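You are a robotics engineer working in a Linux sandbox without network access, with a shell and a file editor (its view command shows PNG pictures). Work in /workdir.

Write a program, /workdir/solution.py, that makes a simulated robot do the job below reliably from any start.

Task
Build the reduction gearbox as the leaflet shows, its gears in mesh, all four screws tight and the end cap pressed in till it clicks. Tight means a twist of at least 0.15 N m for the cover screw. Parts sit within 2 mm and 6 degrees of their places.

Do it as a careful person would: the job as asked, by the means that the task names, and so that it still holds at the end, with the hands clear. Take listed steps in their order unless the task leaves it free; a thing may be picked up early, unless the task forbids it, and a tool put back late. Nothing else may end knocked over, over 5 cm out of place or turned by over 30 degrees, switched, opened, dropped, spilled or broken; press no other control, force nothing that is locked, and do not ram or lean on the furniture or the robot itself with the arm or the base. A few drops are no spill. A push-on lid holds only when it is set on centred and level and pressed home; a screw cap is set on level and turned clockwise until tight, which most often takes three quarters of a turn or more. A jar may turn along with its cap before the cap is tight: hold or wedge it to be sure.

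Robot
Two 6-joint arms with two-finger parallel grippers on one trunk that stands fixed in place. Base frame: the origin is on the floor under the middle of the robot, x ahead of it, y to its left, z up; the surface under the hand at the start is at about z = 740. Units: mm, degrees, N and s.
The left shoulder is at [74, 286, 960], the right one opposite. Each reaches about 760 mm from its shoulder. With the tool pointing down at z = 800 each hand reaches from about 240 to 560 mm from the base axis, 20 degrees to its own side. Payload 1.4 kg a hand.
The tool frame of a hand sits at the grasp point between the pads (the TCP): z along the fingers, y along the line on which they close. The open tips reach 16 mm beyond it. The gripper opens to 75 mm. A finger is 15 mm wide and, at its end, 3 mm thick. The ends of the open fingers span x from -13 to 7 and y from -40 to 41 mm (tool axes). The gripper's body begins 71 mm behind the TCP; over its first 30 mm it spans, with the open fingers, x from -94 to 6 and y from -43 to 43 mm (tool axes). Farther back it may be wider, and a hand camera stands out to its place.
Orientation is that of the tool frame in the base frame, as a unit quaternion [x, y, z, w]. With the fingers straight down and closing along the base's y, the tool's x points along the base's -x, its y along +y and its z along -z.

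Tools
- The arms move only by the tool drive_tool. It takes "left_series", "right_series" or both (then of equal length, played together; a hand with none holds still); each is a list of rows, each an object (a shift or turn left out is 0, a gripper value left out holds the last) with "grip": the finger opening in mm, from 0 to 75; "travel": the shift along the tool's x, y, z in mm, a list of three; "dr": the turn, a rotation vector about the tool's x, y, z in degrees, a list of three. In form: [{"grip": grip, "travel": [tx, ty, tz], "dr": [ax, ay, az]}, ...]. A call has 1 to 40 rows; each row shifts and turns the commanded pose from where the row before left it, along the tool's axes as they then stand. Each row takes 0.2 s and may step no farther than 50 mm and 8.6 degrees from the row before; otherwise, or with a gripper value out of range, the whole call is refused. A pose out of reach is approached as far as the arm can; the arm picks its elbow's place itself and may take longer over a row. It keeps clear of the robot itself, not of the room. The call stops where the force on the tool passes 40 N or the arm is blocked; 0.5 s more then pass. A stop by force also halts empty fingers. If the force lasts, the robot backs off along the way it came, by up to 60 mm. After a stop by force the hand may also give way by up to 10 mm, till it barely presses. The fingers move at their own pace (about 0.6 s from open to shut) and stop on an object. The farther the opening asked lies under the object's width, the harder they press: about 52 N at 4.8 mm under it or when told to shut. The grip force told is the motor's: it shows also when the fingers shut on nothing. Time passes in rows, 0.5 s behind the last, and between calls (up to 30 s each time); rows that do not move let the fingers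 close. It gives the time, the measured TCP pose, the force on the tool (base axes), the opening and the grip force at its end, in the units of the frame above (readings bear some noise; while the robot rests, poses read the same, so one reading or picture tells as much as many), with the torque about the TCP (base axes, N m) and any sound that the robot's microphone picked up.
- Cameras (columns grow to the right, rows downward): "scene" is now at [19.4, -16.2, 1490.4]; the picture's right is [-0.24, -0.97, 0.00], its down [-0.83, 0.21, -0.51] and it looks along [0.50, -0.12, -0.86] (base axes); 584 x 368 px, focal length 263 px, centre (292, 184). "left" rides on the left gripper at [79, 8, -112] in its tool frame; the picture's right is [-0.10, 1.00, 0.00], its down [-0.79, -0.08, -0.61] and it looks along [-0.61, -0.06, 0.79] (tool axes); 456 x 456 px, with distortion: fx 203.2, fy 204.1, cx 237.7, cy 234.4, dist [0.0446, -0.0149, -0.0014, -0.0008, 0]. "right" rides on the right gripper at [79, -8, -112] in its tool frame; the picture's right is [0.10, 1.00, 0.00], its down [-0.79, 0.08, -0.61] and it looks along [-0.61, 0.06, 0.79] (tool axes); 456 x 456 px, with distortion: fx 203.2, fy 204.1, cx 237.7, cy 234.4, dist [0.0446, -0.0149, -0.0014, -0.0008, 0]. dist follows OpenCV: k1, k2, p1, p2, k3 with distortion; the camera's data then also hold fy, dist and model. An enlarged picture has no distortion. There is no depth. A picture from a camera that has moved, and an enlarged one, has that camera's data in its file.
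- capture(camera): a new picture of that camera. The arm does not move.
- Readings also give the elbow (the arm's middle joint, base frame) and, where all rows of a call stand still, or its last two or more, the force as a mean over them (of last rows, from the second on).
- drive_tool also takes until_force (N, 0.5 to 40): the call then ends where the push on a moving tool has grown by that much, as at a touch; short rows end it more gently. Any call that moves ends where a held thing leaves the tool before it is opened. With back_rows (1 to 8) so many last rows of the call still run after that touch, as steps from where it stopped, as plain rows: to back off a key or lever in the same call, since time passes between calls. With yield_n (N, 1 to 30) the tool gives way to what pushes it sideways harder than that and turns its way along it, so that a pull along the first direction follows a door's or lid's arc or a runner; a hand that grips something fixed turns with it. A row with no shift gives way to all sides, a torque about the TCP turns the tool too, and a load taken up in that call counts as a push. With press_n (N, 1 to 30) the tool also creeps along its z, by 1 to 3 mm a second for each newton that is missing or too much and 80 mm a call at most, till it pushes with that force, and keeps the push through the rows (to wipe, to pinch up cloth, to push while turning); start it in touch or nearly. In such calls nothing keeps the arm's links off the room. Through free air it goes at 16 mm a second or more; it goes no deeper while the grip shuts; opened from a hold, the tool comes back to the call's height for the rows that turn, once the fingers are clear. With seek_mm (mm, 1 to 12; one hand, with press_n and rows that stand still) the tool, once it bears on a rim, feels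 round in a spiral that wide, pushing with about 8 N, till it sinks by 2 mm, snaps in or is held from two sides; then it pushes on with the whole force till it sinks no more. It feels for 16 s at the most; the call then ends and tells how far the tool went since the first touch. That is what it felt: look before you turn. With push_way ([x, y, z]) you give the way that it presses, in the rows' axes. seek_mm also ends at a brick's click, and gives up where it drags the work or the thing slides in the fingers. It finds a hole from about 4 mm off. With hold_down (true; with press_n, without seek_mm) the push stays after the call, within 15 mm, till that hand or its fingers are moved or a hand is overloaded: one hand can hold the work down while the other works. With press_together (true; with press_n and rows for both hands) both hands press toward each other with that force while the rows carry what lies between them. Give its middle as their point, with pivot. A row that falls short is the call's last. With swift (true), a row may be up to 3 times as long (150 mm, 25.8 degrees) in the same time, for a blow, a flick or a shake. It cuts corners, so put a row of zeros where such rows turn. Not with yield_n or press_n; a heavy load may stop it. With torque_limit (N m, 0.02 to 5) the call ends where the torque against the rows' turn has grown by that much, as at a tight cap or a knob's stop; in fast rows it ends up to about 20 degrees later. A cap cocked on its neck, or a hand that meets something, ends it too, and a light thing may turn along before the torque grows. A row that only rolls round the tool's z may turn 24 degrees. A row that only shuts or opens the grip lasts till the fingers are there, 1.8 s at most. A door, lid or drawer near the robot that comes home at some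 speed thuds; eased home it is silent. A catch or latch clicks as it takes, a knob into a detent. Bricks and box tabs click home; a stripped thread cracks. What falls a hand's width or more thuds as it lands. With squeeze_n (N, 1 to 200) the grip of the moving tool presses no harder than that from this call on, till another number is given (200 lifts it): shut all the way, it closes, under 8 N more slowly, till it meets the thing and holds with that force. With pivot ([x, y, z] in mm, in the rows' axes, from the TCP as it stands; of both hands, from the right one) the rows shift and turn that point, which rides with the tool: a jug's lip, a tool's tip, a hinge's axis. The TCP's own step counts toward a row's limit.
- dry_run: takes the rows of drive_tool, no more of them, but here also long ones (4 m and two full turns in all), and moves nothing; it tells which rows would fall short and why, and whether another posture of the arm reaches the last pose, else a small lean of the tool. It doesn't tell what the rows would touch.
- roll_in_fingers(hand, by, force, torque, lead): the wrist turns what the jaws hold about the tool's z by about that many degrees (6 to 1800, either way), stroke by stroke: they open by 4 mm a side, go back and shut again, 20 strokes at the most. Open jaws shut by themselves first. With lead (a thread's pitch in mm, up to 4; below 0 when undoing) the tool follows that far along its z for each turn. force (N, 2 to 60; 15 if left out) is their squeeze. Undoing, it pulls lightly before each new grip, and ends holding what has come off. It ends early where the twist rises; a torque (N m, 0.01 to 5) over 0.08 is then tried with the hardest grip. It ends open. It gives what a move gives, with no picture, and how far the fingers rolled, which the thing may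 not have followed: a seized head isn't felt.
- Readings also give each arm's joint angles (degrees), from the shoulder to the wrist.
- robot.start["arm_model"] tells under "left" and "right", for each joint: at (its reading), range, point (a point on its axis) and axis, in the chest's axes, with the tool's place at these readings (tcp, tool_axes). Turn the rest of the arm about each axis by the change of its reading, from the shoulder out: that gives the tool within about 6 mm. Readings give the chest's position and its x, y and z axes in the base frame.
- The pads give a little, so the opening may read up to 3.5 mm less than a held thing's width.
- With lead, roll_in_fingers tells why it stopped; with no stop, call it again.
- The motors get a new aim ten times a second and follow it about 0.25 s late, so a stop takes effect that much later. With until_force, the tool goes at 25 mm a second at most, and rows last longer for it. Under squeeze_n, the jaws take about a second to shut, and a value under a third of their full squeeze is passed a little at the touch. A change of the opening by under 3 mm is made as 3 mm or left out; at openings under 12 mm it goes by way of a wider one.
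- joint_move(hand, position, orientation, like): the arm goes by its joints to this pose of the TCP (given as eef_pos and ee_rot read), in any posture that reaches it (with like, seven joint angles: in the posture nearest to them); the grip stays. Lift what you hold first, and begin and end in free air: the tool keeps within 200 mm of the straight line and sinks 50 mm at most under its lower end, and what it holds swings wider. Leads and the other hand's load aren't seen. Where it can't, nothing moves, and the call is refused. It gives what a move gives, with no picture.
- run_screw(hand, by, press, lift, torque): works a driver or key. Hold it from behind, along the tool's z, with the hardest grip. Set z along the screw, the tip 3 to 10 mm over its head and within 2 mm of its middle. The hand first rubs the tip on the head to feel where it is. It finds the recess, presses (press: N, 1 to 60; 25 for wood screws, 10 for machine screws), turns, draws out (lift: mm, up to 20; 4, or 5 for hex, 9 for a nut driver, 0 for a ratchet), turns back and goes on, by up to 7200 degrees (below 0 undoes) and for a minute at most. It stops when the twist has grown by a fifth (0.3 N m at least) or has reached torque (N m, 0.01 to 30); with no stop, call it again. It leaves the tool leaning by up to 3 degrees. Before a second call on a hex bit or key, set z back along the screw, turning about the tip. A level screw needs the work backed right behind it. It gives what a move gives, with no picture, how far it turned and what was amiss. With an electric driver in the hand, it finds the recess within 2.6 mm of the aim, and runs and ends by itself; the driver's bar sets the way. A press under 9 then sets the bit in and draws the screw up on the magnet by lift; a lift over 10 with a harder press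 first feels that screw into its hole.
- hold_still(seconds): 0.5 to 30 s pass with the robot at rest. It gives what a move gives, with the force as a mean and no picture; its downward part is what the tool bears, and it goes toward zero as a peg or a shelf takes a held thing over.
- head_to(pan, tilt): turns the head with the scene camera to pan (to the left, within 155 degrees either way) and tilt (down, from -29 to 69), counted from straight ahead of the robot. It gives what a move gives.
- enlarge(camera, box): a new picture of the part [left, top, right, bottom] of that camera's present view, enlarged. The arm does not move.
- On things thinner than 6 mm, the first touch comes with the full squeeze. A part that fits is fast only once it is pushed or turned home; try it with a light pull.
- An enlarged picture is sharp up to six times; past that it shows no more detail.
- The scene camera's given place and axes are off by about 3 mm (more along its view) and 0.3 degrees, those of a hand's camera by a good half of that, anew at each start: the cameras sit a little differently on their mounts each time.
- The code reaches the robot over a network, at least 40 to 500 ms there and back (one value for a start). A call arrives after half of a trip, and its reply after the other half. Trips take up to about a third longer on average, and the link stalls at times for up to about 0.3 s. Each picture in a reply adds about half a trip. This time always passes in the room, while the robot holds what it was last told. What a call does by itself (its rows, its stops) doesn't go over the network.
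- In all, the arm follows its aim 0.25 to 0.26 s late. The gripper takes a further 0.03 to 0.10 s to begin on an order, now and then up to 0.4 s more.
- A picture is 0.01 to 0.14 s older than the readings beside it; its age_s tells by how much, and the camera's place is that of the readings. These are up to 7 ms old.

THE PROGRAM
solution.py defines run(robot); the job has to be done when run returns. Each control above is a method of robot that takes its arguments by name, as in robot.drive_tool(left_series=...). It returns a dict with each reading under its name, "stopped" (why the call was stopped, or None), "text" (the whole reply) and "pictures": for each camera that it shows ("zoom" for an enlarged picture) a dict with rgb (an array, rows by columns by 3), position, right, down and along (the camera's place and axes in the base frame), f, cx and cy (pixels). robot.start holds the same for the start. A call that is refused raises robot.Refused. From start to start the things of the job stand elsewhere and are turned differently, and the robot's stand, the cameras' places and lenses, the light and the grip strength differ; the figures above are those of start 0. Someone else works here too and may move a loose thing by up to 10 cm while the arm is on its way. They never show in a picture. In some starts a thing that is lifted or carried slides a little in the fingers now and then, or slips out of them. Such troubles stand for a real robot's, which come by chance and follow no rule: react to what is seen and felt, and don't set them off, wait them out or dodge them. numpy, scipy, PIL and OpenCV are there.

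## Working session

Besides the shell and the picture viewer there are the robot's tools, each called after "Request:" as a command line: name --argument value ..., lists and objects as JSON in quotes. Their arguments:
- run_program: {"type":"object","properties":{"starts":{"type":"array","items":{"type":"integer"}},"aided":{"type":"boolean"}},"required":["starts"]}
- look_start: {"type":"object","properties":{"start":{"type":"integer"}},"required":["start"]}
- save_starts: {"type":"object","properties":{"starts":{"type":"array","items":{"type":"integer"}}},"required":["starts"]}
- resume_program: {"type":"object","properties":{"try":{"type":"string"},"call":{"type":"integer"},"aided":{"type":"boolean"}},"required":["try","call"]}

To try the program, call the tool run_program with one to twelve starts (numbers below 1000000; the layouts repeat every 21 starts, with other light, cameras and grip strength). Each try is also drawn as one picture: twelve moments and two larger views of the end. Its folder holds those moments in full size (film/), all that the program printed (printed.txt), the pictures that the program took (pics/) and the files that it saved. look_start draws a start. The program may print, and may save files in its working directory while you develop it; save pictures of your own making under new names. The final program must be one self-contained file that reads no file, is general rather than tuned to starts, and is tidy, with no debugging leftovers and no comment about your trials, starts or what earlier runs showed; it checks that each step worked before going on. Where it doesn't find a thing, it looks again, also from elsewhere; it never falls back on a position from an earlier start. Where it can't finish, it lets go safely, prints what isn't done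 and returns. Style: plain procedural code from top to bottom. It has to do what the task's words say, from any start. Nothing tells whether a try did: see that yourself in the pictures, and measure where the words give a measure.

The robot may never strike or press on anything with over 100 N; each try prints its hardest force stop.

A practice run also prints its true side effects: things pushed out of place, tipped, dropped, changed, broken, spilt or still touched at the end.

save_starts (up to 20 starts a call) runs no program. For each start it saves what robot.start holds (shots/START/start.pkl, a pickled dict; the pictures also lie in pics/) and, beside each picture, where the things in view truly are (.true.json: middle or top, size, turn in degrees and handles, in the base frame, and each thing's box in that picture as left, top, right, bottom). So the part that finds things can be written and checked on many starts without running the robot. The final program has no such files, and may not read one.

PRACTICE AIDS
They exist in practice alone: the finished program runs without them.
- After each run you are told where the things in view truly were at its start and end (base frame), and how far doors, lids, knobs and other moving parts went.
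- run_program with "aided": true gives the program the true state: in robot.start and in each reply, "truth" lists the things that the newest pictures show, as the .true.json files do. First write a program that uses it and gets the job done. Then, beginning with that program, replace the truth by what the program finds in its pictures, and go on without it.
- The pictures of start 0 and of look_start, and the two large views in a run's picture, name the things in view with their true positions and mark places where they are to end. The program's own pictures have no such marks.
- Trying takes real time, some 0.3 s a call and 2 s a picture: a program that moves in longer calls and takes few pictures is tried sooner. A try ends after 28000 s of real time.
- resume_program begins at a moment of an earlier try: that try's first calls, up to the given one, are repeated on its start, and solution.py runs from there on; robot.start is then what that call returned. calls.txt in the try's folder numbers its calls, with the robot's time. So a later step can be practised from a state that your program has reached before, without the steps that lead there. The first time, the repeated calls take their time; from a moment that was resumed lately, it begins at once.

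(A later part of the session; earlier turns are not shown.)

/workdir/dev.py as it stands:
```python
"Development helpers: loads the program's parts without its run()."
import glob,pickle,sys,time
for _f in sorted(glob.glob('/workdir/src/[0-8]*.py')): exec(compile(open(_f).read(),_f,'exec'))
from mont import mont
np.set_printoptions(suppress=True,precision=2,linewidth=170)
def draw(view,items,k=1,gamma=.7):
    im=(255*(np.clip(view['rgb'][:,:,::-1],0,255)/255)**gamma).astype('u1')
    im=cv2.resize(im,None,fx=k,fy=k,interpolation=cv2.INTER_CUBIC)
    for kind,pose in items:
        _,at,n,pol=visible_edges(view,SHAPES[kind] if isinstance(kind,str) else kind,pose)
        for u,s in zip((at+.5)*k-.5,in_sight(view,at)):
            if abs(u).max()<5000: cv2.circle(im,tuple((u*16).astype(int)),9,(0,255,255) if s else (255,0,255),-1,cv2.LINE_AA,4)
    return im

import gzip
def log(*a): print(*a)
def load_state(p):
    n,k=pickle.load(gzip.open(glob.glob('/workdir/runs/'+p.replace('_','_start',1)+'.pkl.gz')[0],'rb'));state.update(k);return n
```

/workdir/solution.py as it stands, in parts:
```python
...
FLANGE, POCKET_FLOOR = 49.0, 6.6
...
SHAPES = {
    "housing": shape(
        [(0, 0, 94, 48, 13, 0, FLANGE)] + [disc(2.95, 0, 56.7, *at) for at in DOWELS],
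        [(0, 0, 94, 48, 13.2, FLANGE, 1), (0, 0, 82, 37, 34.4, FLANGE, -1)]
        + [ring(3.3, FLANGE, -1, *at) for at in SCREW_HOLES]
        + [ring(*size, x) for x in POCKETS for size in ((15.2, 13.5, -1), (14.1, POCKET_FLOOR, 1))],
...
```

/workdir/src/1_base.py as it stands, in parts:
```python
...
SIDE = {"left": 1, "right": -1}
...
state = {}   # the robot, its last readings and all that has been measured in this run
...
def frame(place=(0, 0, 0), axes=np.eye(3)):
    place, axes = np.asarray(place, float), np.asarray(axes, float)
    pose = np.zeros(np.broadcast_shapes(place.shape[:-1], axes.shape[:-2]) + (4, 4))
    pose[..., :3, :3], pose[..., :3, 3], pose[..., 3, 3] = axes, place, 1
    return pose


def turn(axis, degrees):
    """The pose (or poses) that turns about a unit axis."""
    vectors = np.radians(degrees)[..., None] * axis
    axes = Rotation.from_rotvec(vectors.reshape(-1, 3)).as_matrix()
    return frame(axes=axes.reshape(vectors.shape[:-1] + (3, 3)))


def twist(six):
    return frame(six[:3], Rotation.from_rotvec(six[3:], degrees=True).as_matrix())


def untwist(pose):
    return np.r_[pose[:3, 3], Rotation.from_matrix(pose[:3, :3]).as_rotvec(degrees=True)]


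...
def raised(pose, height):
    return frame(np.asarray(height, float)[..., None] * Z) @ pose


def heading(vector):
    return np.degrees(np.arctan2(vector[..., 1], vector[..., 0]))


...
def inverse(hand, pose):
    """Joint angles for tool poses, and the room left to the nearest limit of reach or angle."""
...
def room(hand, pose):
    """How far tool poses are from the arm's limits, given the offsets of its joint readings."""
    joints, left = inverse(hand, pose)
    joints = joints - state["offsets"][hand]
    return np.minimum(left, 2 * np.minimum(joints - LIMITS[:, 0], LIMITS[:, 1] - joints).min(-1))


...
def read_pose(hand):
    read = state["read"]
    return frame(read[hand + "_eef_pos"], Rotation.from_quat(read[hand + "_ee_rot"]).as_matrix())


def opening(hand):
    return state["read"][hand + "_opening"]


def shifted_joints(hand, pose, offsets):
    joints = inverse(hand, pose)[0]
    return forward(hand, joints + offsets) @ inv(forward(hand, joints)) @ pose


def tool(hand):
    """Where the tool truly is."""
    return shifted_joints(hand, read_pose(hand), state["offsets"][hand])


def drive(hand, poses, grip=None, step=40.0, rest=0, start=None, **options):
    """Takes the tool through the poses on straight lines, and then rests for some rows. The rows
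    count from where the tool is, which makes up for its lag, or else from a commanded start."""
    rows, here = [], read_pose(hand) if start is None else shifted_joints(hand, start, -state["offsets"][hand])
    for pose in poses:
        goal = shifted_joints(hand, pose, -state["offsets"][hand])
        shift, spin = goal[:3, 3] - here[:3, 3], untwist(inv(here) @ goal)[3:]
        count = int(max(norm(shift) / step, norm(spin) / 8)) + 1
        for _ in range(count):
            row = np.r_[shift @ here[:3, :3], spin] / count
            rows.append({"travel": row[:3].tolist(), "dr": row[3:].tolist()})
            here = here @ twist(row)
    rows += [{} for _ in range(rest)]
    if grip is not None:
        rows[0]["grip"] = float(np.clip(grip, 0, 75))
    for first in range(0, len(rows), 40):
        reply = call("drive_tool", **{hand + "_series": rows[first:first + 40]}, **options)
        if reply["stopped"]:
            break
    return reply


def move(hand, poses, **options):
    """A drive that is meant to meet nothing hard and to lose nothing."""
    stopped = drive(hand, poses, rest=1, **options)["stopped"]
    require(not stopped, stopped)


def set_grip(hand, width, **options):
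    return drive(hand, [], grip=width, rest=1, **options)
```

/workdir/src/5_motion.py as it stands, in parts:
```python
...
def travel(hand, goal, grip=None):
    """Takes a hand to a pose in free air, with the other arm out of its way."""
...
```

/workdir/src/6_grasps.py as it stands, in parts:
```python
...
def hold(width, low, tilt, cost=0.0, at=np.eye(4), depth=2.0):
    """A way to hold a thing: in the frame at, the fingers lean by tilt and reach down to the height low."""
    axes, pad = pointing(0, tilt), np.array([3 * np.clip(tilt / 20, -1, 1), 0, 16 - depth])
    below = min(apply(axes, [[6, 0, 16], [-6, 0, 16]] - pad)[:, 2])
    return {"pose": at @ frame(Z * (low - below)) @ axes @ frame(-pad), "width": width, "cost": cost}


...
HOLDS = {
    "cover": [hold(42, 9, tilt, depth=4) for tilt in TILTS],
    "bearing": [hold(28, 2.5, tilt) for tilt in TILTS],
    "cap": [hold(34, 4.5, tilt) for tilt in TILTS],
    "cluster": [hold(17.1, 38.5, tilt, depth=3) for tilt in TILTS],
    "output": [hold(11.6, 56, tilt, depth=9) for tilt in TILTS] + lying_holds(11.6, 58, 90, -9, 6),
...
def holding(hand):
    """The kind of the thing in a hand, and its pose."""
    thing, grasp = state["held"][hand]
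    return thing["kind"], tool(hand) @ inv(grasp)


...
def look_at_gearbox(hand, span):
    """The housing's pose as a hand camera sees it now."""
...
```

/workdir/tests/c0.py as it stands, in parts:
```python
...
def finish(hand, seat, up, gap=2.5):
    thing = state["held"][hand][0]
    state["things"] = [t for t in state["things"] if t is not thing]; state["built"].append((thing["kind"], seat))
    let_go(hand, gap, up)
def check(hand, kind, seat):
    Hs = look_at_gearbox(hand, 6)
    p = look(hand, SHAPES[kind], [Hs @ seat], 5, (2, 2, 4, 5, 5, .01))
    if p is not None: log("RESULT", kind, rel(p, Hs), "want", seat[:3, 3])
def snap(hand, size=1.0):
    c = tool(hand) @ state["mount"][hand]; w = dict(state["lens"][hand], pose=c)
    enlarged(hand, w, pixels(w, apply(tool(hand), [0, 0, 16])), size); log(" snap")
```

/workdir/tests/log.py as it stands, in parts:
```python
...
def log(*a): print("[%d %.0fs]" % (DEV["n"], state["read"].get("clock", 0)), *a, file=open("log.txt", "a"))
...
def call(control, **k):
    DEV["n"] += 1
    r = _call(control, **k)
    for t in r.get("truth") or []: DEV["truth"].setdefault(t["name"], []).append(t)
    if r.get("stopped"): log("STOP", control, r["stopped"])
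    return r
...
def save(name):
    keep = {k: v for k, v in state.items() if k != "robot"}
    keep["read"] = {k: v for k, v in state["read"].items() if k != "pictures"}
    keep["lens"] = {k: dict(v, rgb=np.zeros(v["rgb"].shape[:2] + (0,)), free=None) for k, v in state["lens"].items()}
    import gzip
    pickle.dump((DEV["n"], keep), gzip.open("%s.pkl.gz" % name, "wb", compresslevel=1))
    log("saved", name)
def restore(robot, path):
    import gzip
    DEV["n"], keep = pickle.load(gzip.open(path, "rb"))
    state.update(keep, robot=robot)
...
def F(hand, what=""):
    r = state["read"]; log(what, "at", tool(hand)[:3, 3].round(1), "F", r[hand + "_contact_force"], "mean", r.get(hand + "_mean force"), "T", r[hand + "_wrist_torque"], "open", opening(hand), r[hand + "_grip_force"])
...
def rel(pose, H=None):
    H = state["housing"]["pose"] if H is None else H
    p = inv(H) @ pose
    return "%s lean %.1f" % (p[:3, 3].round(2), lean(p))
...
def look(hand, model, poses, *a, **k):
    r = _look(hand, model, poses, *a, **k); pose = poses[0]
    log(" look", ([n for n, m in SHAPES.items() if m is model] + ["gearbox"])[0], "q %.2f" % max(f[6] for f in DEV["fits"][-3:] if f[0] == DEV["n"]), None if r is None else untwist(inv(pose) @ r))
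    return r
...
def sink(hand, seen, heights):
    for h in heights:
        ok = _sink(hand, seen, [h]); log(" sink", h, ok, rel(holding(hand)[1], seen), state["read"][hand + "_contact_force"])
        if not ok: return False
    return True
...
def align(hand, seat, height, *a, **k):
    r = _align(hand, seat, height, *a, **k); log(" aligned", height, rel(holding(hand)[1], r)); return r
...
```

```bash
cd /workdir; cat tests/log.py tests/c0.py tests/c.py; cat build.py show.py
```

```text
# ======== practice-only logging
import pickle, time, os, traceback
np.set_printoptions(suppress=True, precision=2, linewidth=200)
DEV = {"n": 0, "fits": [], "truth": {}}
def log(*a): print("[%d %.0fs]" % (DEV["n"], state["read"].get("clock", 0)), *a, file=open("log.txt", "a"))
_call = call
def call(control, **k):
    DEV["n"] += 1
    r = _call(control, **k)
    for t in r.get("truth") or []: DEV["truth"].setdefault(t["name"], []).append(t)
    if r.get("stopped"): log("STOP", control, r["stopped"])
    return r
_enlarged = enlarged
def enlarged(*a):
    v = _enlarged(*a); v["n"] = DEV["n"]; return v
_fit = fit
def fit(view, model, pose, *a, **k):
    r = _fit(view, model, pose, *a, **k)
    if "n" in view:
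        kind = [n for n, m in SHAPES.items() if m is model]
        DEV["fits"].append((view["n"], kind[0] if kind else list(state["built"]) if "parts" in model else model, view["pose"], view["f"], view["centre"], r[0], r[1], pose, np.packbits(view["free"] > 0.5) if not DEV["fits"] or DEV["fits"][-1][0] != view["n"] else None))
    return r
def save(name):
    keep = {k: v for k, v in state.items() if k != "robot"}
    keep["read"] = {k: v for k, v in state["read"].items() if k != "pictures"}
    keep["lens"] = {k: dict(v, rgb=np.zeros(v["rgb"].shape[:2] + (0,)), free=None) for k, v in state["lens"].items()}
    import gzip
    pickle.dump((DEV["n"], keep), gzip.open("%s.pkl.gz" % name, "wb", compresslevel=1))
    log("saved", name)
def restore(robot, path):
    import gzip
    DEV["n"], keep = pickle.load(gzip.open(path, "rb"))
    state.update(keep, robot=robot)
def guarded(f):
    def run(robot):
        try: f(robot)
        except Exception: log(traceback.format_exc()); print(traceback.format_exc()[-300:])
        finally: pickle.dump(DEV["fits"], open("fits.pkl", "wb"))
    return run
def F(hand, what=""):
    r = state["read"]; log(what, "at", tool(hand)[:3, 3].round(1), "F", r[hand + "_contact_force"], "mean", r.get(hand + "_mean force"), "T", r[hand + "_wrist_torque"], "open", opening(hand), r[hand + "_grip_force"])
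def push(hand, shift, n=1, rest=3, spin=(0, 0, 0), **k):
    R = read_pose(hand)[:3, :3]
    return call("drive_tool", **{hand + "_series": [{"travel": (np.array(shift, float) @ R / n).tolist(), "dr": (np.array(spin, float) @ R / n).tolist()}] * n + [{}] * rest}, **k)
def rel(pose, H=None):
    H = state["housing"]["pose"] if H is None else H
    p = inv(H) @ pose
    return "%s lean %.1f" % (p[:3, 3].round(2), lean(p))
_look = look
def look(hand, model, poses, *a, **k):
    r = _look(hand, model, poses, *a, **k); pose = poses[0]
    log(" look", ([n for n, m in SHAPES.items() if m is model] + ["gearbox"])[0], "q %.2f" % max(f[6] for f in DEV["fits"][-3:] if f[0] == DEV["n"]), None if r is None else untwist(inv(pose) @ r))
    return r
_sink = sink
def sink(hand, seen, heights):
    for h in heights:
        ok = _sink(hand, seen, [h]); log(" sink", h, ok, rel(holding(hand)[1], seen), state["read"][hand + "_contact_force"])
        if not ok: return False
    return True
_align = align
def align(hand, seat, height, *a, **k):
    r = _align(hand, seat, height, *a, **k); log(" aligned", height, rel(holding(hand)[1], r)); return r
_plan_carry = plan_carry
def plan_carry(thing, *a, **k):
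    t = time.process_time(); p = _plan_carry(thing, *a, **k)
    log("plan", thing["kind"], thing["pose"][:3, 3].round(), "lean %.0f" % lean(thing["pose"]), p["hand"], "cost %.2f" % p["cost"], "final" if p["final"] else "stage %s lean %.0f" % (p["target"][:3, 3].round(), lean(p["target"])),
        "w", p["width"], "gap", p["gap"], "tilts %.0f %.0f" % (180 - lean(thing["pose"] @ p["grasp"]), 180 - lean(p["target"] @ p["grasp"])), "%.1fs" % (time.process_time() - t))
    return p
_pick = pick
def pick(plan):
    log("PICK", plan["thing"]["kind"], plan["hand"])
    try: _pick(plan)
    finally:
        h = state["held"][plan["hand"]]
        if h: log(" picked", opening(plan["hand"]), state["read"][plan["hand"] + "_grip_force"], untwist(inv(plan["grasp"]) @ h[1]))
_straining = straining
def straining(hand, pose, load):
    log(" strain", load, "at", tool(hand)[:3, 3].round(1), "aim-here", (pose - tool(hand))[:3, 3].round(1), untwist(pose @ inv(tool(hand)))[3:].round(1), "F", state["read"][hand + "_contact_force"], "open", opening(hand))
    return _straining(hand, pose, load)
def true(word):
    ts = [t for t in state["read"].get("truth") or [] if word in t["name"]]
    return ts[0] if ts else None
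def fetch(kind, seat, rise=0):
    H = state["housing"]
    for _ in range(4):
        near = sorted((t for t in state["things"] if t["kind"] == kind), key=lambda t: norm(t["pose"][:3, 3] - H["pose"][:3, 3]))[:2]
        plan = min((plan_carry(t, [H["pose"] @ raised(seat, rise)], obstacles(t)) for t in near), key=lambda p: p["cost"])
        require(np.isfinite(plan["cost"]), "no plan")
        pick(plan)
        if plan["final"]: return plan["hand"], raised(inv(H["pose"]) @ plan["target"], -rise)
        set_down(plan["hand"], plan["target"])
def bring(hand, seat, up):
    travel(hand, raised(state["housing"]["pose"] @ seat @ state["held"][hand][1], up))
    look_in_hand(hand)
    look_at_gearbox(hand, 20)
def finish(hand, seat, up, gap=2.5):
    thing = state["held"][hand][0]
    state["things"] = [t for t in state["things"] if t is not thing]; state["built"].append((thing["kind"], seat))
    let_go(hand, gap, up)
def check(hand, kind, seat):
    Hs = look_at_gearbox(hand, 6)
    p = look(hand, SHAPES[kind], [Hs @ seat], 5, (2, 2, 4, 5, 5, .01))
    if p is not None: log("RESULT", kind, rel(p, Hs), "want", seat[:3, 3])
def snap(hand, size=1.0):
    c = tool(hand) @ state["mount"][hand]; w = dict(state["lens"][hand], pose=c)
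    enlarged(hand, w, pixels(w, apply(tool(hand), [0, 0, 16])), size); log(" snap")
@guarded
def run(robot):
    restore(robot, "/workdir/runs/021_start35/covered.pkl.gz")
    for x in (45, 0, -45):
        hand, seat = fetch("bearing", frame([x, 0, FLANGE + 6]), 11)
        bring(hand, seat, 45)
        S = align(hand, seat, 35 if x else 16)
        snap(hand, .4)
        ok = sink(hand, S, (27, 17) if x else ())
        if x: S = align(hand, seat, 16, 1, 2)
        ok = sink(hand, S, (9,)); snap(hand, .4)
        finish(hand, seat, 45); check(hand, "bearing", seat)
    save("top")
    hand, seat = fetch("screw", frame([80, 35, FLANGE]))
    save("screw_picked")
    bring(hand, seat, 22)
    S = align(hand, seat, 11, .5); snap(hand, .4)
    save("over_hole")
    ok = sink(hand, S, (4, 0)); snap(hand, .4)
"python build.py [extra files]: joins src/*.py (and practice-only files) into solution.py"
import glob,sys
parts=sorted(glob.glob('/workdir/src/[0-9]*.py'))+sys.argv[1:]
open('/workdir/solution.py','w').write(''.join(open(f).read() for f in parts))
"python show.py RUNDIR n1 n2 ... : overlays the best fits of these calls' pictures -> v/a.png"
from dev import *
import os
def files(run):
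    ns=[int(l.split()[0]) for l in open(run+'/calls.txt') if 'enlarge' in l];fs=sorted(glob.glob(run+'/pics/*_zoom.png'),key=lambda f:int(os.path.basename(f).split('_')[0]))
    return dict(zip(ns[::-1],fs[::-1]))
def model(m):
    if isinstance(m,list): state['built']=m;return gearbox_shape()
    return m
def overlay(run,n,k=1,F=None):
    F=F if F is not None else pickle.load(open(run+'/fits.pkl','rb'))
    f=files(run)[n]
    rgb=cv2.imread(f)[:,:,::-1].astype('f4');mine=[x for x in F if x[0]==n];best={}
    for x in mine:
        key=x[1] if isinstance(x[1],str) else 'other'
        if key not in best or x[6]>=best[key][6]-.03: best[key]=x
    if not mine: im=cv2.resize((255*(rgb[:,:,::-1]/255)**.7).astype('u1'),None,fx=k,fy=k)
    else:
        x=mine[0];view=dict(rgb=rgb,pose=x[2],f=x[3],centre=x[4],free=np.ones(rgb.shape[:2],'f4'),floor=-np.inf)
        im=draw(view,[(model(b[1]),b[5]) for b in best.values()],k)
    cv2.putText(im,'%d '%n+' '.join('%s %.2f'%(key,b[6]) for key,b in best.items()),(4,14),0,.5,(255,255,255),1,cv2.LINE_AA)
    return im
if __name__=='__main__':
    ims=[];k=1;cols=4
    for a in sys.argv[1:]:
        if a[0]=='k': k=float(a[1:])
        elif a[0]=='c': cols=int(a[1:])
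        elif '_' in a: run=glob.glob('runs/'+a.replace('_','_start'))[0]
        elif '-' in a:
            lo,hi=map(int,a.split('-'));ims+=[overlay(run,n,k) for n in range(lo,hi+1) if n in files(run)]
        else: ims.append(overlay(run,int(a),k))
    mont(ims,'v/a.png',cols,1)
```

```bash
cd /workdir; cat > tests/c.py <<'EOF'
@guarded
def run(robot):
    restore(robot, "/workdir/runs/022_start35/over_hole.pkl.gz")
    hand = "left"
    H = state["housing"]["pose"]
    seat = frame([80, 35, FLANGE]) @ turn(Z, heading((inv(H) @ holding(hand)[1])[:3, 0]))
    S = align(hand, seat, 11, .5)
    ok = sink(hand, S, (4, 0))
    finish(hand, seat, 35, gap=3); snap(hand, .5)
    check(hand, "screw", seat)
    save("screw_dropped")
    way = HOLDS["screw"][0]
    poses = H @ seat @ turn(Z, np.arange(0, 360, 15.)) @ way["pose"]
    for h in SIDE:
        log(h, np.c_[np.arange(0, 360, 15.), inverse(h, poses)[0][:, 5], room(h, poses)].T)
    j = inverse(hand, poses)[0][:, 5]
    k = np.argmin(abs(j))
    grasp = inv(H @ seat) @ poses[k]
    travel(hand, raised(poses[k], 30), grip=21)
    for _ in range(3):
        Hs = look_at_gearbox(hand, 6)
        p = look(hand, SHAPES["screw"], [Hs @ seat], 5, (2, 2, 4, 5, 5, .01))
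        if p is not None: log("screw", rel(p, Hs))
        goal = raised(Hs @ seat @ grasp, 12)
        log("miss", untwist(inv(goal) @ tool(hand)))
        move(hand, [goal])
    move(hand, [Hs @ seat @ grasp], step=6)
    F(hand); snap(hand, .4)
    save("at_head")
    for _ in range(3):
        r = call("roll_in_fingers", hand=hand, by=1080, force=15, torque=0.25, lead=1.25)
        log(r["text"]); log({k: v for k, v in r.items() if k not in ("text", "pictures")}); F(hand); snap(hand, .4)
EOF
python build.py tests/log.py tests/c0.py tests/c.py
```

```text
(no output)
```

Request:
resume_program --try "022_start35" --call 336

```text
start 35: the program ran to its end; ended at 728 s after 32 calls; force stops 0; side effects: none; picture: runs/023_start35/film.png
truly, at the start (base frame, mm): gearbox housing middle [380.0, 93.0, 769.0], turned -89.0 degrees; sealed bearing middle [548.0, 143.0, 744.0], turned -41.0 degrees; sealed bearing middle [486.0, 18.0, 744.0], turned 74.0 degrees; sealed bearing middle [468.0, 260.0, 744.0], turned -33.0 degrees; sealed bearing middle [485.0, 69.0, 744.0], turned -78.0 degrees; sealed bearing middle [384.0, 322.0, 744.0], turned 75.0 degrees; sealed bearing middle [604.0, 133.0, 744.0], turned 98.0 degrees; output shaft middle [427.0, 492.0, 780.0], turned -99.0 degrees; cluster gear shaft middle [694.0, 418.0, 768.0], turned -47.0 degrees; input pinion shaft middle [655.0, 193.0, 780.0], turned 80.0 degrees; gearbox cover middle [655.0, -59.0, 749.0], turned 86.0 degrees; end cap middle [559.0, -78.0, 746.0], turned 104.0 degrees; cover screw middle [480.0, -106.0, 745.0], turned 100.0 degrees; cover screw middle [349.0, -87.0, 745.0], turned -67.0 degrees; cover screw middle [330.0, -143.0, 745.0], turned -93.0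 degrees; cover screw middle [532.0, -210.0, 745.0], turned 166.0 degrees
truly, at the end (base frame, mm): gearbox housing middle [380.0, 93.0, 769.0], turned -89.0 degrees; sealed bearing middle [388.0, 133.0, 818.0], turned -118.0 degrees; sealed bearing middle [381.0, 93.0, 800.0], turned 65.0 degrees; output shaft middle [379.0, 138.0, 788.0], turned -151.0 degrees; cluster gear shaft middle [380.0, 93.0, 776.0], turned -74.0 degrees; gearbox cover middle [381.0, 93.0, 799.0], turned 91.0 degrees; end cap middle [559.0, -78.0, 746.0], turned 104.0 degrees; cover screw middle [344.0, 172.0, 800.0], turned 81.0 degrees
```

```bash
cd /workdir; cut -c1-1800 runs/023_start35/log.txt; tail -12 runs/023_start35/calls.txt | cut -c1-200
```

```text
[337 518s]  look gearbox q 0.68 [-0.57 -0.86 -0.9  -0.82 -0.04  0.16]
[339 523s]  look gearbox q 0.68 [-0.23 -0.47 -0.96 -0.85  0.01 -0.12]
[341 526s]  look gearbox q 0.69 [ 1.33 -1.57 -1.38 -0.8  -0.04  0.27]
[343 529s]  look gearbox q 0.69 [ 0.23 -0.87 -0.97 -0.77  0.1   0.06]
[343 529s]  aligned 11 [ 0.3   0.28 10.99] lean 0.1
[344 532s]  sink 4 True [ 0.34 -0.05  2.69] lean 0.3 [4.8, 0.4, 0.0]
[345 534s]  sink 0 True [ 0.68 -0.29  2.07] lean 0.4 [-1.2, 0.0, 3.3]
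[348 536s]  snap
[349 536s]  look gearbox q 0.68 [-1.27  0.02 -1.31 -0.94  0.23 -0.27]
[350 536s]  look screw q 0.96 [-0.42 -0.67  2.74 -1.65 -0.44  0.  ]
[350 536s] RESULT screw [80.69 35.37 51.74] lean 1.7 want [80. 35. 49.]
[350 536s] saved screw_dropped
[350 536s] left [[   0.     15.     30.     45.     60.     75.     90.    105.    120.    135.    150.    165.    180.    195.    210.    225.    240.    255.    270.    285.    300.    315.    330.    345.  ]
 [ -85.77  -71.2   -57.11  -43.41  -29.99  -16.77   -3.66    9.42   22.56   35.86   49.39   63.25   77.54   92.35  107.75  123.78  140.42  157.58  175.07 -167.36 -149.99 -133.03 -116.65 -100.9 ]
 [  62.29   91.43   93.37   91.82   90.55   89.68   89.28   89.39   90.01   91.07   92.47   94.1    80.91   51.3    20.5   -11.56  -44.84  -79.17 -114.15 -100.88  -66.13  -32.23    0.53   32.03]]
[350 536s] right [[   0.     15.     30.     45.     60.     75.     90.    105.    120.    135.    150.    165.    180.    195.    210.    225.    240.    255.    270.    285.    300.    315.    330.    345.  ]
 [ 177.52  161.25  145.1   129.17  113.52   98.19   83.18   68.46   54.02   39.79   25.73   11.78   -2.11  -16.02  -30.    -44.1   -58.39  -72.91  -87.71 -102.82 -118.26 -134.   -150.   -166.19]
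 [-119.04  -86.5   -54.2   -22.34   -8.89  -19.78  -31.11  -42.11  -52.06  -60.35  -66.5   -70.15  -71.11  -69.32  -64.88  -58.03  -49.18  -38.84  -27.66  -16.38   -5.78  -36.18  -68.19 -100.58]]
[352 544s]  look gearbox q 0.55 [ 1.16 -1.82  0.47  0.11  0.15 -0.11]
[353 544s]  look screw q 0.71 [ 0.66  0.25 -0.68 -1.23  0.22  0.  ]
[353 544s] screw [79.3  35.11 48.32] lean 1.2
[353 544s] miss [  1.31  -2.11 -19.29  -0.04  -0.16  -0.14]
[355 547s]  look gearbox q 0.67 [ 0.91  0.41  0.44  0.55 -0.19  0.33]
[356 547s]  look screw q 0.69 [ 0.39  0.71 -1.36 -0.06  0.1  -0.  ]
[356 547s] screw [79.31 34.58 47.64] lean 0.1
[356 547s] miss [-0.14 -0.94  0.64  0.07 -0.59  0.08]
[358 551s]  look gearbox q 0.69 [-0.11  0.2   0.55  0.03 -0.11 -0.18]
[359 551s]  look screw q 0.70 [ 0.42  0.38 -1.12 -0.77 -0.01 -0.  ]
[359 551s] screw [79.45 34.88 47.88] lean 0.8
[359 551s] miss [-0.9   0.43  0.42  0.16  0.4   0.39]
[361 556s]  at [337.7 181.7 823.6] F [0.2, 0.1, 0.8] mean [-0.76, -0.13, 1.02] T [0.0, 0.04, -0.04] open 21.8 0.0
[362 556s]  snap
[362 556s] saved at_head
[363 619s] clock: 619.3
left_eef_pos: [332.2, 170.5, 822.4]
left_ee_rot: [0.899, 0.438, -0.014, 0.007]
left_contact_force: [-0.2, 0.3, 0.4]
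left_mean force: [-0.48, -0.25, 1.05]
left_wrist_torque: [0.06, 0.0, -0.05]
left_opening: 74.8
left_grip_force: 0.0
left_joint angles: [32.8, 15.9, 0.0, 124.3, 39.9, 88.2, -95.3]
left_elbow: [138.0, 250.2, 1214.1]
right_eef_pos: [81.6, -564.3, 1004.1]
right_ee_rot: [0.659, 0.752, 0.017, -0.01]
right_contact_force: [-0.8, 0.8, 0.3]
right_mean force: [-0.05, -0.02, -0.2]
right_wrist_torque: [-0.02, -0.04, 0.0]
right_opening: 50.3
right_grip_force: 0.0
right_joint angles: [-85.2, 10.3, 0.0, 88.3, 83.6, 89.4, -2.7]
right_elbow: [65.9, -366.9, 1220.0]
chest position: [-0.1, 0.1, 959.6]
chest axes: [[1.0, 0.0, 0.0001], [0.0, 1.0, 0.0], [-0.0001, 0.0, 1.0]]
head pan, tilt: [0.1, 57.9]
fingers rolled: 159.0
strokes: 4
[363 619s] {'stopped': None, 'clock': 619.3, 'left_eef_pos': [332.2, 170.5, 822.4], 'left_ee_rot': [0.899, 0.438, -0.014, 0.007], 'left_contact_force': [-0.2, 0.3, 0.4], 'left_mean force': [-0.48, -0.25, 1.05], 'left_wrist_torque': [0.06, 0.0, -0.05], 'left_opening': 74.8, 'left_grip_force': 0.0, 'left_joint angles': [32.8, 15.9, 0.0, 124.3, 39.9, 88.2, -95.3], 'left_elbow': [138.0, 250.2, 1214.1], 'right_eef_pos': [81.6, -564.3, 1004.1], 'right_ee_rot': [0.659, 0.752, 0.017, -0.01], 'right_contact_force': [-0.8, 0.8, 0.3], 'right_mean force': [-0.05, -0.02, -0.2], 'right_wrist_torque': [-0.02, -0.04, 0.0], 'right_opening': 50.3, 'right_grip_force': 0.0, 'right_joint angles': [-85.2, 10.3, 0.0, 88.3, 83.6, 89.4, -2.7], 'right_elbow': [65.9, -366.9, 1220.0], 'chest position': [-0.1, 0.1, 959.6], 'chest axes': [[1.0, 0.0, 0.0001], [0.0, 1.0, 0.0], [-0.0001, 0.0, 1.0]], 'head pan, tilt': [0.1, 57.9], 'fingers rolled': 159.0, 'strokes': 4}
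[363 619s]  at [328.8 186.3 822.3] F [-0.2, 0.3, 0.4] mean [-0.48, -0.25, 1.05] T [0.06, 0.0, -0.05] open 74.8 0.0
[364 619s]  snap
[365 667s] STOP roll_in_fingers the arm has no room for the strokes
[365 667s] clock: 667.1
left_eef_pos: [338.1, 162.2, 824.5]
left_ee_rot: [0.966, 0.255, 0.008, 0.026]
left_contact_force: [0.1, 1.2, -0.2]
left_wrist_torque: [-0.04, 0.06, 0.02]
left_opening: 12.2
left_grip_force: 11.4
left_joint angles: [32.8, 12.3, 0.0, 129.0, 35.9, 88.7, -117.6]
left_elbow: [124.2, 258.9, 1217.9]
right_eef_pos: [81.6, -564.3, 1004.1]
right_ee_rot: [0.659, 0.752, 0.017, -0.01]
right_contact_force: [-1.2, 0.8, 0.5]
right_wrist_torque: [-0.04, 0.02, 0.01]
right_opening: 50.3
right_grip_force: 0.1
right_joint angles: [-85.2, 10.3, 0.0, 88.3, 83.6, 89.4, -2.7]
right_elbow: [65.9, -366.9, 1220.0]
chest position: [-0.1, 0.1, 959.6]
chest axes: [[1.0, 0.0, 0.0], [0.0, 1.0, 0.0], [0.0, 0.0, 1.0]]
head pan, tilt: [0.1, 57.9]
fingers rolled: 3.0
strokes: 3
stopped: the arm has no room for the strokes
[365 667s] {'stopped': 'the arm has no room for the strokes', 'clock': 667.1, 'left_eef_pos': [338.1, 162.2, 824.5], 'left_ee_rot': [0.966, 0.255, 0.008, 0.026], 'left_contact_force': [0.1, 1.2, -0.2], 'left_wrist_torque': [-0.04, 0.06, 0.02], 'left_opening': 12.2, 'left_grip_force': 11.4, 'left_joint angles': [32.8, 12.3, 0.0, 129.0, 35.9, 88.7, -117.6], 'left_elbow': [124.2, 258.9, 1217.9], 'right_eef_pos': [81.6, -564.3, 1004.1], 'right_ee_rot': [0.659, 0.752, 0.017, -0.01], 'right_contact_force': [-1.2, 0.8, 0.5], 'right_wrist_torque': [-0.04, 0.02, 0.01], 'right_opening': 50.3, 'right_grip_force': 0.1, 'right_joint angles': [-85.2, 10.3, 0.0, 88.3, 83.6, 89.4, -2.7], 'right_elbow': [65.9, -366.9, 1220.0], 'chest position': [-0.1, 0.1, 959.6], 'chest axes': [[1.0, 0.0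, 0.0], [0.0, 1.0, 0.0], [0.0, 0.0, 1.0]], 'head pan, tilt': [0.1, 57.9], 'fingers rolled': 3.0, 'strokes': 3}
[365 667s]  at [335.  178.4 823.2] F [0.1, 1.2, -0.2] mean [-0.48, -0.25, 1.05] T [-0.04, 0.06, 0.02] open 12.2 11.4
[366 667s]  snap
[367 727s] clock: 727.4
left_eef_pos: [341.5, 163.6, 825.1]
left_ee_rot: [0.903, 0.429, -0.002, 0.024]
left_contact_force: [-0.5, -0.2, 0.4]
left_mean force: [0.33, -0.15, 0.58]
left_wrist_torque: [-0.02, -0.01, -0.04]
left_opening: 60.2
left_grip_force: 0.0
left_joint angles: [33.0, 15.8, 0.0, 123.8, 38.2, 88.4, -96.1]
left_elbow: [137.1, 250.0, 1214.2]
right_eef_pos: [81.6, -564.2, 1004.1]
right_ee_rot: [0.659, 0.752, 0.017, -0.01]
right_contact_force: [-0.7, -0.3, -0.3]
right_mean force: [0.0, 0.04, 0.15]
right_wrist_torque: [0.02, 0.0, 0.04]
right_opening: 50.3
right_grip_force: 0.1
right_joint angles: [-85.2, 10.3, 0.0, 88.3, 83.6, 89.4, -2.7]
right_elbow: [65.9, -366.9, 1220.0]
chest position: [-0.1, 0.1, 959.6]
chest axes: [[1.0, 0.0, 0.0], [0.0, 1.0, 0.0], [0.0, 0.0, 1.0]]
head pan, tilt: [0.1, 57.9]
fingers rolled: 195.0
strokes: 4
[367 727s] {'stopped': None, 'clock': 727.4, 'left_eef_pos': [341.5, 163.6, 825.1], 'left_ee_rot': [0.903, 0.429, -0.002, 0.024], 'left_contact_force': [-0.5, -0.2, 0.4], 'left_mean force': [0.33, -0.15, 0.58], 'left_wrist_torque': [-0.02, -0.01, -0.04], 'left_opening': 60.2, 'left_grip_force': 0.0, 'left_joint angles': [33.0, 15.8, 0.0, 123.8, 38.2, 88.4, -96.1], 'left_elbow': [137.1, 250.0, 1214.2], 'right_eef_pos': [81.6, -564.2, 1004.1], 'right_ee_rot': [0.659, 0.752, 0.017, -0.01], 'right_contact_force': [-0.7, -0.3, -0.3], 'right_mean force': [0.0, 0.04, 0.15], 'right_wrist_torque': [0.02, 0.0, 0.04], 'right_opening': 50.3, 'right_grip_force': 0.1, 'right_joint angles': [-85.2, 10.3, 0.0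, 88.3, 83.6, 89.4, -2.7], 'right_elbow': [65.9, -366.9, 1220.0], 'chest position': [-0.1, 0.1, 959.6], 'chest axes': [[1.0, 0.0, 0.0], [0.0, 1.0, 0.0], [0.0, 0.0, 1.0]], 'head pan, tilt': [0.1, 57.9], 'fingers rolled': 195.0, 'strokes': 4}
[367 727s]  at [338.2 179.6 824.6] F [-0.5, -0.2, 0.4] mean [0.33, -0.15, 0.58] T [-0.02, -0.01, -0.04] open 60.2 0.0
[368 727s]  snap
357 550.9 s drive_tool
358 551.3 s enlarge
359 553.2 s enlarge
360 554.8 s drive_tool
361 556.3 s drive_tool
362 556.7 s enlarge
363 619.3 s roll_in_fingers
364 619.7 s enlarge
365 667.1 s roll_in_fingers
366 667.4 s enlarge
367 727.4 s roll_in_fingers
368 727.7 s enlarge
```

```bash
cd /workdir; python show.py 023_35 348 362 364 366 368 359 c3
```

```text
(no output)
```

View /workdir/v/a.png

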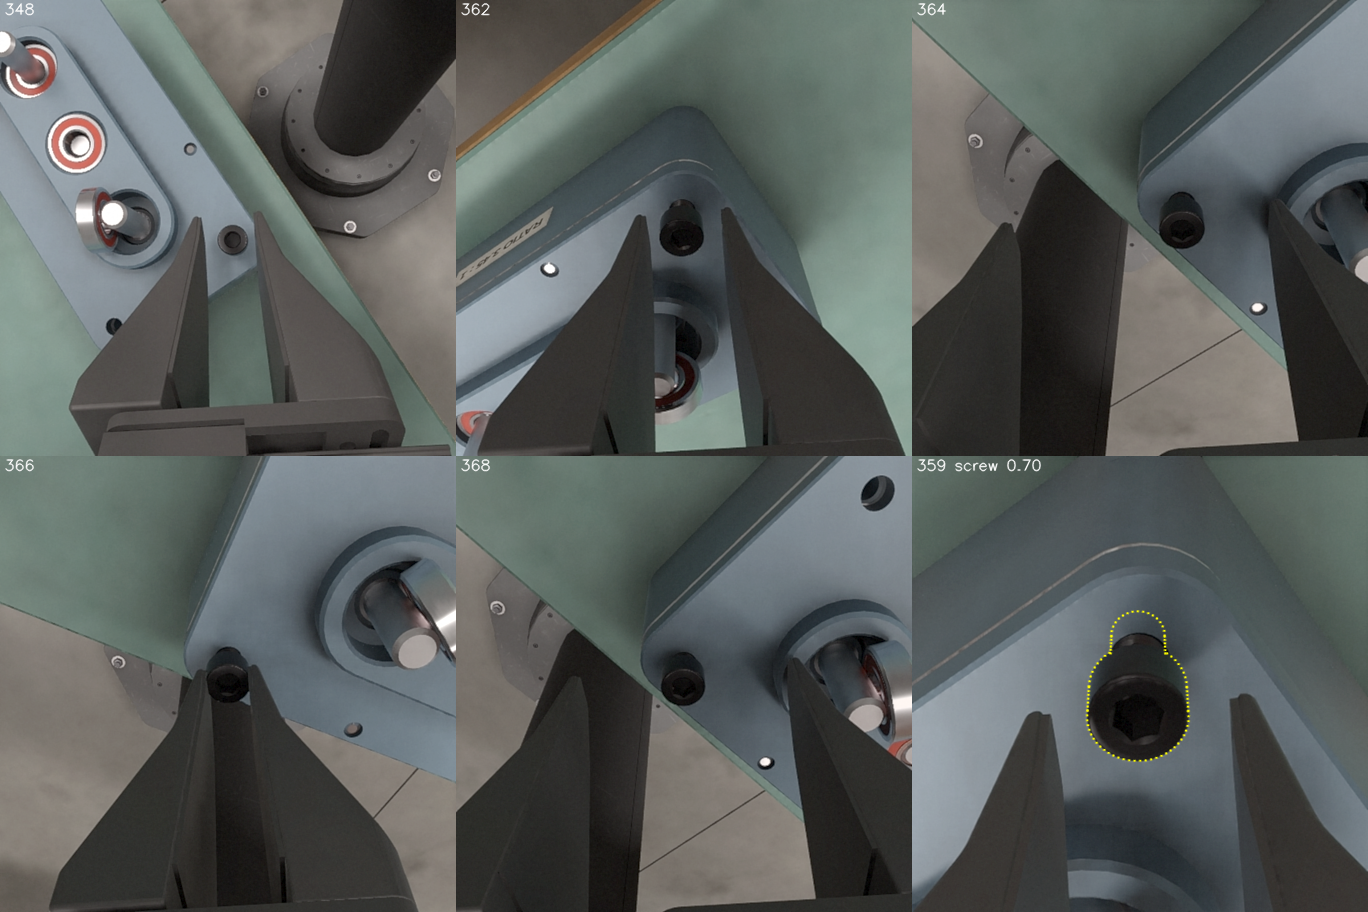

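```bash
cd /workdir; python - <<'EOF'
s=open('src/1_base.py').read()
old=s[s.index("def drive("):s.index("def move(")]
new='''def drive(hand, poses, grip=None, step=40.0, rest=0, start=None, **options):
    """Sets the fingers, takes the tool through the poses on straight lines, and rests for some rows. The
    rows count from where the tool is, which makes up for its lag, or else from a commanded start."""
    rows = [] if grip is None else [{"grip": float(np.clip(grip, 0, 75))}]
    here = read_pose(hand) if start is None else shifted_joints(hand, start, -state["offsets"][hand])
    for pose in poses:
        goal = shifted_joints(hand, pose, -state["offsets"][hand])
        shift, spin = goal[:3, 3] - here[:3, 3], untwist(inv(here) @ goal)[3:]
        count = int(max(norm(shift) / step, norm(spin) / (25 if options.get("swift") else 8))) + 1
        for _ in range(count):
            row = np.r_[shift @ here[:3, :3], spin] / count
            rows.append({"travel": row[:3].tolist(), "dr": row[3:].tolist()})
            here = here @ twist(row)
    rows += [{} for _ in range(rest)]
    for first in range(0, len(rows), 40):
        reply = call("drive_tool", **{hand + "_series": rows[first:first + 40]}, **options)
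        if reply["stopped"]:
            break
    return reply


'''
s=s.replace(old,new).replace("return drive(hand, [], grip=width, rest=1, **options)","return drive(hand, [], grip=width, **options)")
open('src/1_base.py','w').write(s)
EOF
cat > tests/c.py <<'EOF'
@guarded
def run(robot):
    restore(robot, "/workdir/runs/023_start35/at_head.pkl.gz")
    hand = "left"
    H = state["housing"]["pose"]
    seat = frame([80, 35, FLANGE])
    grasp = hold(13, 17.5, 15)["pose"]
    az = np.arange(-90, 300, 5.)
    poses = H @ seat @ turn(Z, az) @ grasp
    r = room(hand, poses); good = az[r > 16]; log(good, r)
    good = good[(good > -50) & (good < 230)]
    lo, hi = good.min(), good.max()
    move(hand, [raised(tool(hand), 15), raised(H @ seat @ turn(Z, 90) @ grasp, 15)], grip=23)
    move(hand, [raised(H @ seat @ turn(Z, a) @ grasp, 15) for a in np.linspace(90, hi, 8)], swift=True)
    Hs = look_at_gearbox(hand, 6)
    move(hand, [Hs @ seat @ turn(Z, hi) @ grasp], step=6)
    Hs = look_at_gearbox(hand, 6)
    depth = 0
    def dev(what, a):
        log(what, untwist(inv(raised(Hs @ seat @ turn(Z, a), -depth)) @ tool(hand) @ inv(grasp)), "F", state["read"][hand + "_contact_force"], "T", state["read"][hand + "_wrist_torque"], opening(hand), state["read"][hand + "_grip_force"])
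    for k in range(16):
        n = 12 if k < 3 else 10
        a = np.linspace(hi, lo, n + 1)[1:]
        r = drive(hand, [raised(Hs @ seat @ turn(Z, x) @ grasp, -min(8.1, depth + (hi - x) / 360 * 1.25)) for x in a], grip=0, swift=True, torque_limit=0.2)
        now = heading((inv(Hs @ seat @ turn(Z, 90)) @ tool(hand) @ inv(grasp))[:3, 0]) + 90
        depth = min(8.1, depth + (hi - now) / 360 * 1.25)
        dev("turned %.0f depth %.1f" % (hi - now, depth), now)
        if k in (0, 5, 12): snap(hand, .3)
        a = np.linspace(now, hi, int((hi - now) / 24) + 2)[1:]
        drive(hand, [raised(Hs @ seat @ turn(Z, x) @ grasp, -depth) for x in a], grip=23, swift=True, rest=1)
        dev("back", hi)
        if k % 3 == 0:
            H2 = look_at_gearbox(hand, 6)
            p = look(hand, SHAPES["screw"], [raised(H2 @ seat, -depth)], 5, (2, 2, 4, .5, .5, .01))
            if p is not None: log("screw", rel(p, H2), "want", FLANGE - depth)
EOF
python build.py tests/log.py tests/c0.py tests/c.py
```

```text
(no output)
```

Request:
resume_program --try "023_start35" --call 362

```text
start 35: the program ran to its end; ended at 612 s after 26 calls; force stops 0; side effects: none; picture: runs/024_start35/film.png
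truly, at the start (base frame, mm): gearbox housing middle [380.0, 93.0, 769.0], turned -89.0 degrees; sealed bearing middle [548.0, 143.0, 744.0], turned -41.0 degrees; sealed bearing middle [486.0, 18.0, 744.0], turned 74.0 degrees; sealed bearing middle [468.0, 260.0, 744.0], turned -33.0 degrees; sealed bearing middle [485.0, 69.0, 744.0], turned -78.0 degrees; sealed bearing middle [384.0, 322.0, 744.0], turned 75.0 degrees; sealed bearing middle [604.0, 133.0, 744.0], turned 98.0 degrees; output shaft middle [427.0, 492.0, 780.0], turned -99.0 degrees; cluster gear shaft middle [694.0, 418.0, 768.0], turned -47.0 degrees; input pinion shaft middle [655.0, 193.0, 780.0], turned 80.0 degrees; gearbox cover middle [655.0, -59.0, 749.0], turned 86.0 degrees; end cap middle [559.0, -78.0, 746.0], turned 104.0 degrees; cover screw middle [480.0, -106.0, 745.0], turned 100.0 degrees; cover screw middle [349.0, -87.0, 745.0], turned -67.0 degrees; cover screw middle [330.0, -143.0, 745.0], turned -93.0 degrees; cover screw middle [532.0, -210.0, 745.0], turned 166.0 degrees
truly, at the end (base frame, mm): gearbox housing middle [380.0, 93.0, 769.0], turned -89.0 degrees; sealed bearing middle [388.0, 134.0, 819.0], turned -117.0 degrees; sealed bearing middle [380.0, 93.0, 804.0], turned 64.0 degrees; sealed bearing middle [381.0, 48.0, 800.0], turned 69.0 degrees; output shaft middle [379.0, 138.0, 788.0], turned -151.0 degrees; cluster gear shaft middle [380.0, 93.0, 776.0], turned -74.0 degrees; input pinion shaft middle [381.0, 48.0, 788.0], turned 62.0 degrees; gearbox cover middle [380.0, 93.0, 799.0], turned 91.0 degrees; end cap middle [559.0, -78.0, 746.0], turned 104.0 degrees; cover screw middle [480.0, -106.0, 745.0], turned 100.0 degrees; cover screw middle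 [344.0, 172.0, 799.0], turned 99.0 degrees; cover screw middle [330.0, -143.0, 745.0], turned -93.0 degrees
n.py", line 1129, in look_at_gearbox
    require(seen is not None, "the gearbox isn't seen where it was")
    ~~~~~~~^^^^^^^^^^^^^^^^^^^^^^^^^^^^^^^^^^^^^^^^^^^^^^^^^^^^^^^^^
  File "solution.py", line 28, in require
    raise Trouble(trouble)
<run_path>.Trouble: the gearbox isn't seen where it was
```

```bash
cd /workdir; cut -c1-300 runs/024_start35/log.txt
```

```text
[362 556s] [-90. -85. -80. -75. -70. -65. -60. -55. -50. -45. -40. -35. -30. -25. -20. -15. -10. 140. 145. 150. 155. 160. 165. 170. 175. 180. 185. 190. 195. 200. 205. 210. 215. 220. 225. 230. 235. 240. 245.
 250. 255. 260. 265. 270. 275. 280. 285. 290. 295.] [  95.76   96.2    96.72   97.31   97.96   98.67   99.45  100.27  101.13   95.79   85.48   75.15   64.8    54.44   44.1    33.77   23.47   13.21    2.99   -7.17  -17.27  -27.31  -37.28  -47.2
  -57.05  -66.84  -76.58  -86.28  -95.94 -105.57 -115.18 -125.37 -115.77 -106.15  -96.52  -86.85  -77.15  -67.4   -57.6   -47.73  -37.81  -27.83  -17.78   -7.66    2.51   12.73   23.     33.3
   43.63   53.98   64.33   74.68   85.01   95.32  100.99  100.13   99.32   98.55   97.85   97.21   96.63   96.13   95.7    95.34   95.06   94.87   94.75   94.72   94.77   94.89   95.1    95.39
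   95.76   96.2    96.72   97.31   97.96   98.67]
[365 562s]  look gearbox q 0.67 [-0.99  2.38  0.16  1.02  0.01 -0.22]
[367 568s]  look gearbox q 0.48 [ 0.6  -2.55  0.18  0.14  0.05  0.43]
[368 572s] turned 96 depth 0.3 [ 1.82  0.04  0.86 -0.17  0.31  0.  ] F [-1.7, 1.5, 0.7] T [-0.04, 0.01, 0.05] 10.4 50.0
[369 572s]  snap
[370 575s] back [-1.46  0.07 -1.05 -0.02  0.43 -0.56] F [0.3, -0.4, -1.3] T [-0.01, 0.01, 0.01] 23.5 0.0
[371 575s]  look gearbox q 0.47 [-1.5   0.66  0.48  0.26  0.19 -0.29]
[372 575s]  look screw q 0.62 [ 0.14  0.44 -0.1  -0.01  0.07  0.  ]
[372 575s] screw [80.14 35.44 48.57] lean 0.1 want 48.66617524575125
[373 580s] turned 96 depth 0.7 [ 0.2   0.11 -0.62 -0.02  0.11  0.  ] F [-3.0, 0.9, -0.7] T [-0.07, -0.04, 0.05] 12.1 49.6
[374 582s] back [ 0.91 -0.63  0.39 -0.08 -0.09 -0.44] F [-1.6, 1.2, 0.8] T [-0.03, 0.08, -0.01] 23.0 0.1
[375 584s] turned 96 depth 1.0 [ 2.18  0.02  0.2  -0.04 -0.25 -0.  ] F [-2.7, 1.5, -0.1] T [-0.14, 0.02, 0.03] 11.6 50.2
[376 586s] back [ 0.64  1.72 -0.57  0.34 -0.29 -0.28] F [-1.1, 0.5, -1.8] T [0.01, -0.1, 0.05] 23.5 0.0
[377 589s] turned 96 depth 1.3 [ 2.04  0.51 -0.24 -0.09  0.16  0.  ] F [3.0, -0.6, 0.2] T [-0.03, 0.08, -0.02] 11.6 50.3
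[378 592s] back [-0.13  0.74  0.71  0.19  0.13 -0.31] F [-0.1, 0.0, -0.8] T [-0.02, -0.03, 0.0] 22.6 0.0
[379 592s]  look gearbox q 0.47 [0.02 0.35 0.8  0.04 0.04 0.06]
[380 592s]  look screw q 0.64 [-0.1   0.26 -0.27 -0.07  0.07  0.  ]
[380 592s] screw [79.9  35.26 47.39] lean 0.1 want 47.66542409580509
[381 597s] turned 96 depth 1.7 [ 0.7  -0.07  0.74  0.13 -0.35  0.  ] F [-2.5, 1.4, -0.3] T [0.0, 0.06, 0.02] 11.7 50.5
[382 600s] back [ 1.01  0.75 -0.68  0.45 -0.13 -0.49] F [-2.8, 1.2, -0.1] T [-0.07, -0.03, -0.05] 22.8 0.1
[383 603s] turned 96 depth 2.0 [ 2.69 -0.17 -0.48 -0.09 -0.09 -0.  ] F [-2.8, 0.9, -0.2] T [-0.06, 0.04, 0.02] 11.6 49.9
[384 603s]  snap
[385 606s] back [ 0.84  1.47  0.66 -0.01  0.07 -0.55] F [2.2, -1.2, -0.3] T [0.0, 0.02, -0.02] 22.4 0.0
[386 609s] turned 96 depth 2.3 [ 1.94 -0.09  0.49  0.25  0.14 -0.  ] F [-2.8, 1.1, 1.6] T [-0.04, 0.0, 0.08] 12.1 50.4
[387 611s] back [ 0.64  1.21 -1.57  0.2   0.14 -0.42] F [-1.0, 0.8, 0.2] T [-0.07, -0.04, -0.01] 23.0 0.0
[388 611s]  look gearbox q 0.40 None
[388 611s] Traceback (most recent call last):
  File "solution.py", line 1259, in run
    try: f(robot)
         ~^^^^^^^
  File "solution.py", line 1362, in run
    H2 = look_at_gearbox(hand, 6)
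  File "solution.py", line 1129, in look_at_gearbox
    require(seen is not None, "the gearbox isn't seen where it was")
    ~~~~~~~^^^^^^^^^^^^^^^^^^^^^^^^^^^^^^^^^^^^^^^^^^^^^^^^^^^^^^^^^
  File "solution.py", line 28, in require
    raise Trouble(trouble)
<run_path>.Trouble: the gearbox isn't seen where it was
```

```bash
cd /workdir; cat > tests/c.py <<'EOF'
@guarded
def run(robot):
    restore(robot, "/workdir/runs/023_start35/at_head.pkl.gz")
    hand = "left"
    H = state["housing"]["pose"]
    seat = frame([80, 35, FLANGE])
    grasp = hold(13, 17.5, 15)["pose"]
    lo, hi = 140, 350
    now = heading((inv(H @ seat @ turn(Z, 245)) @ tool(hand) @ inv(hold(13, 17.5, 0)["pose"]))[:3, 0]) + 245
    log("now", now)
    move(hand, [raised(tool(hand), 15), raised(H @ seat @ turn(Z, now) @ grasp, 15)], grip=23)
    Hs = look_at_gearbox(hand, 6)
    move(hand, [raised(Hs @ seat @ turn(Z, a) @ grasp, 15) for a in np.linspace(now, hi, 8)], swift=True)
    move(hand, [Hs @ seat @ turn(Z, hi) @ grasp], step=6)
    depth = 0
    def dev(what, a):
        log(what, untwist(inv(raised(Hs @ seat @ turn(Z, a), -depth)) @ tool(hand) @ inv(grasp)), "F", state["read"][hand + "_contact_force"], "T", state["read"][hand + "_wrist_torque"], opening(hand), state["read"][hand + "_grip_force"])
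    for k in range(15):
        n = 9 if k < 10 else 18
        a = np.linspace(hi, lo, n + 1)[1:]
        r = drive(hand, [raised(Hs @ seat @ turn(Z, x) @ grasp, -min(8.1, depth + (hi - x) / 360 * 1.25)) for x in a], grip=0, swift=True, torque_limit=0.2)
        now = heading((inv(Hs @ seat @ turn(Z, 245)) @ tool(hand) @ inv(grasp))[:3, 0]) + 245
        depth = min(8.1, depth + (hi - now) / 360 * 1.25)
        dev("turned %.0f depth %.1f" % (hi - now, depth), now)
        if k in (0, 5, 12): snap(hand, .3)
        a = np.linspace(now, hi, int((hi - now) / 24) + 2)[1:]
        drive(hand, [raised(Hs @ seat @ turn(Z, x) @ grasp, -depth) for x in a], grip=23, swift=True, rest=1)
        dev("back", hi)
        if k % 2 == 0:
            p = look(hand, SHAPES["screw"], [raised(Hs @ seat, -depth)], 5, (2, 2, 4, .5, .5, .01), least=.3)
            if p is not None: log("screw", rel(p, Hs), "want", FLANGE - depth)
        if k == 9: save("nearly")
    save("tight")
EOF
python build.py tests/log.py tests/c0.py tests/c.py
```

```text
(no output)
```

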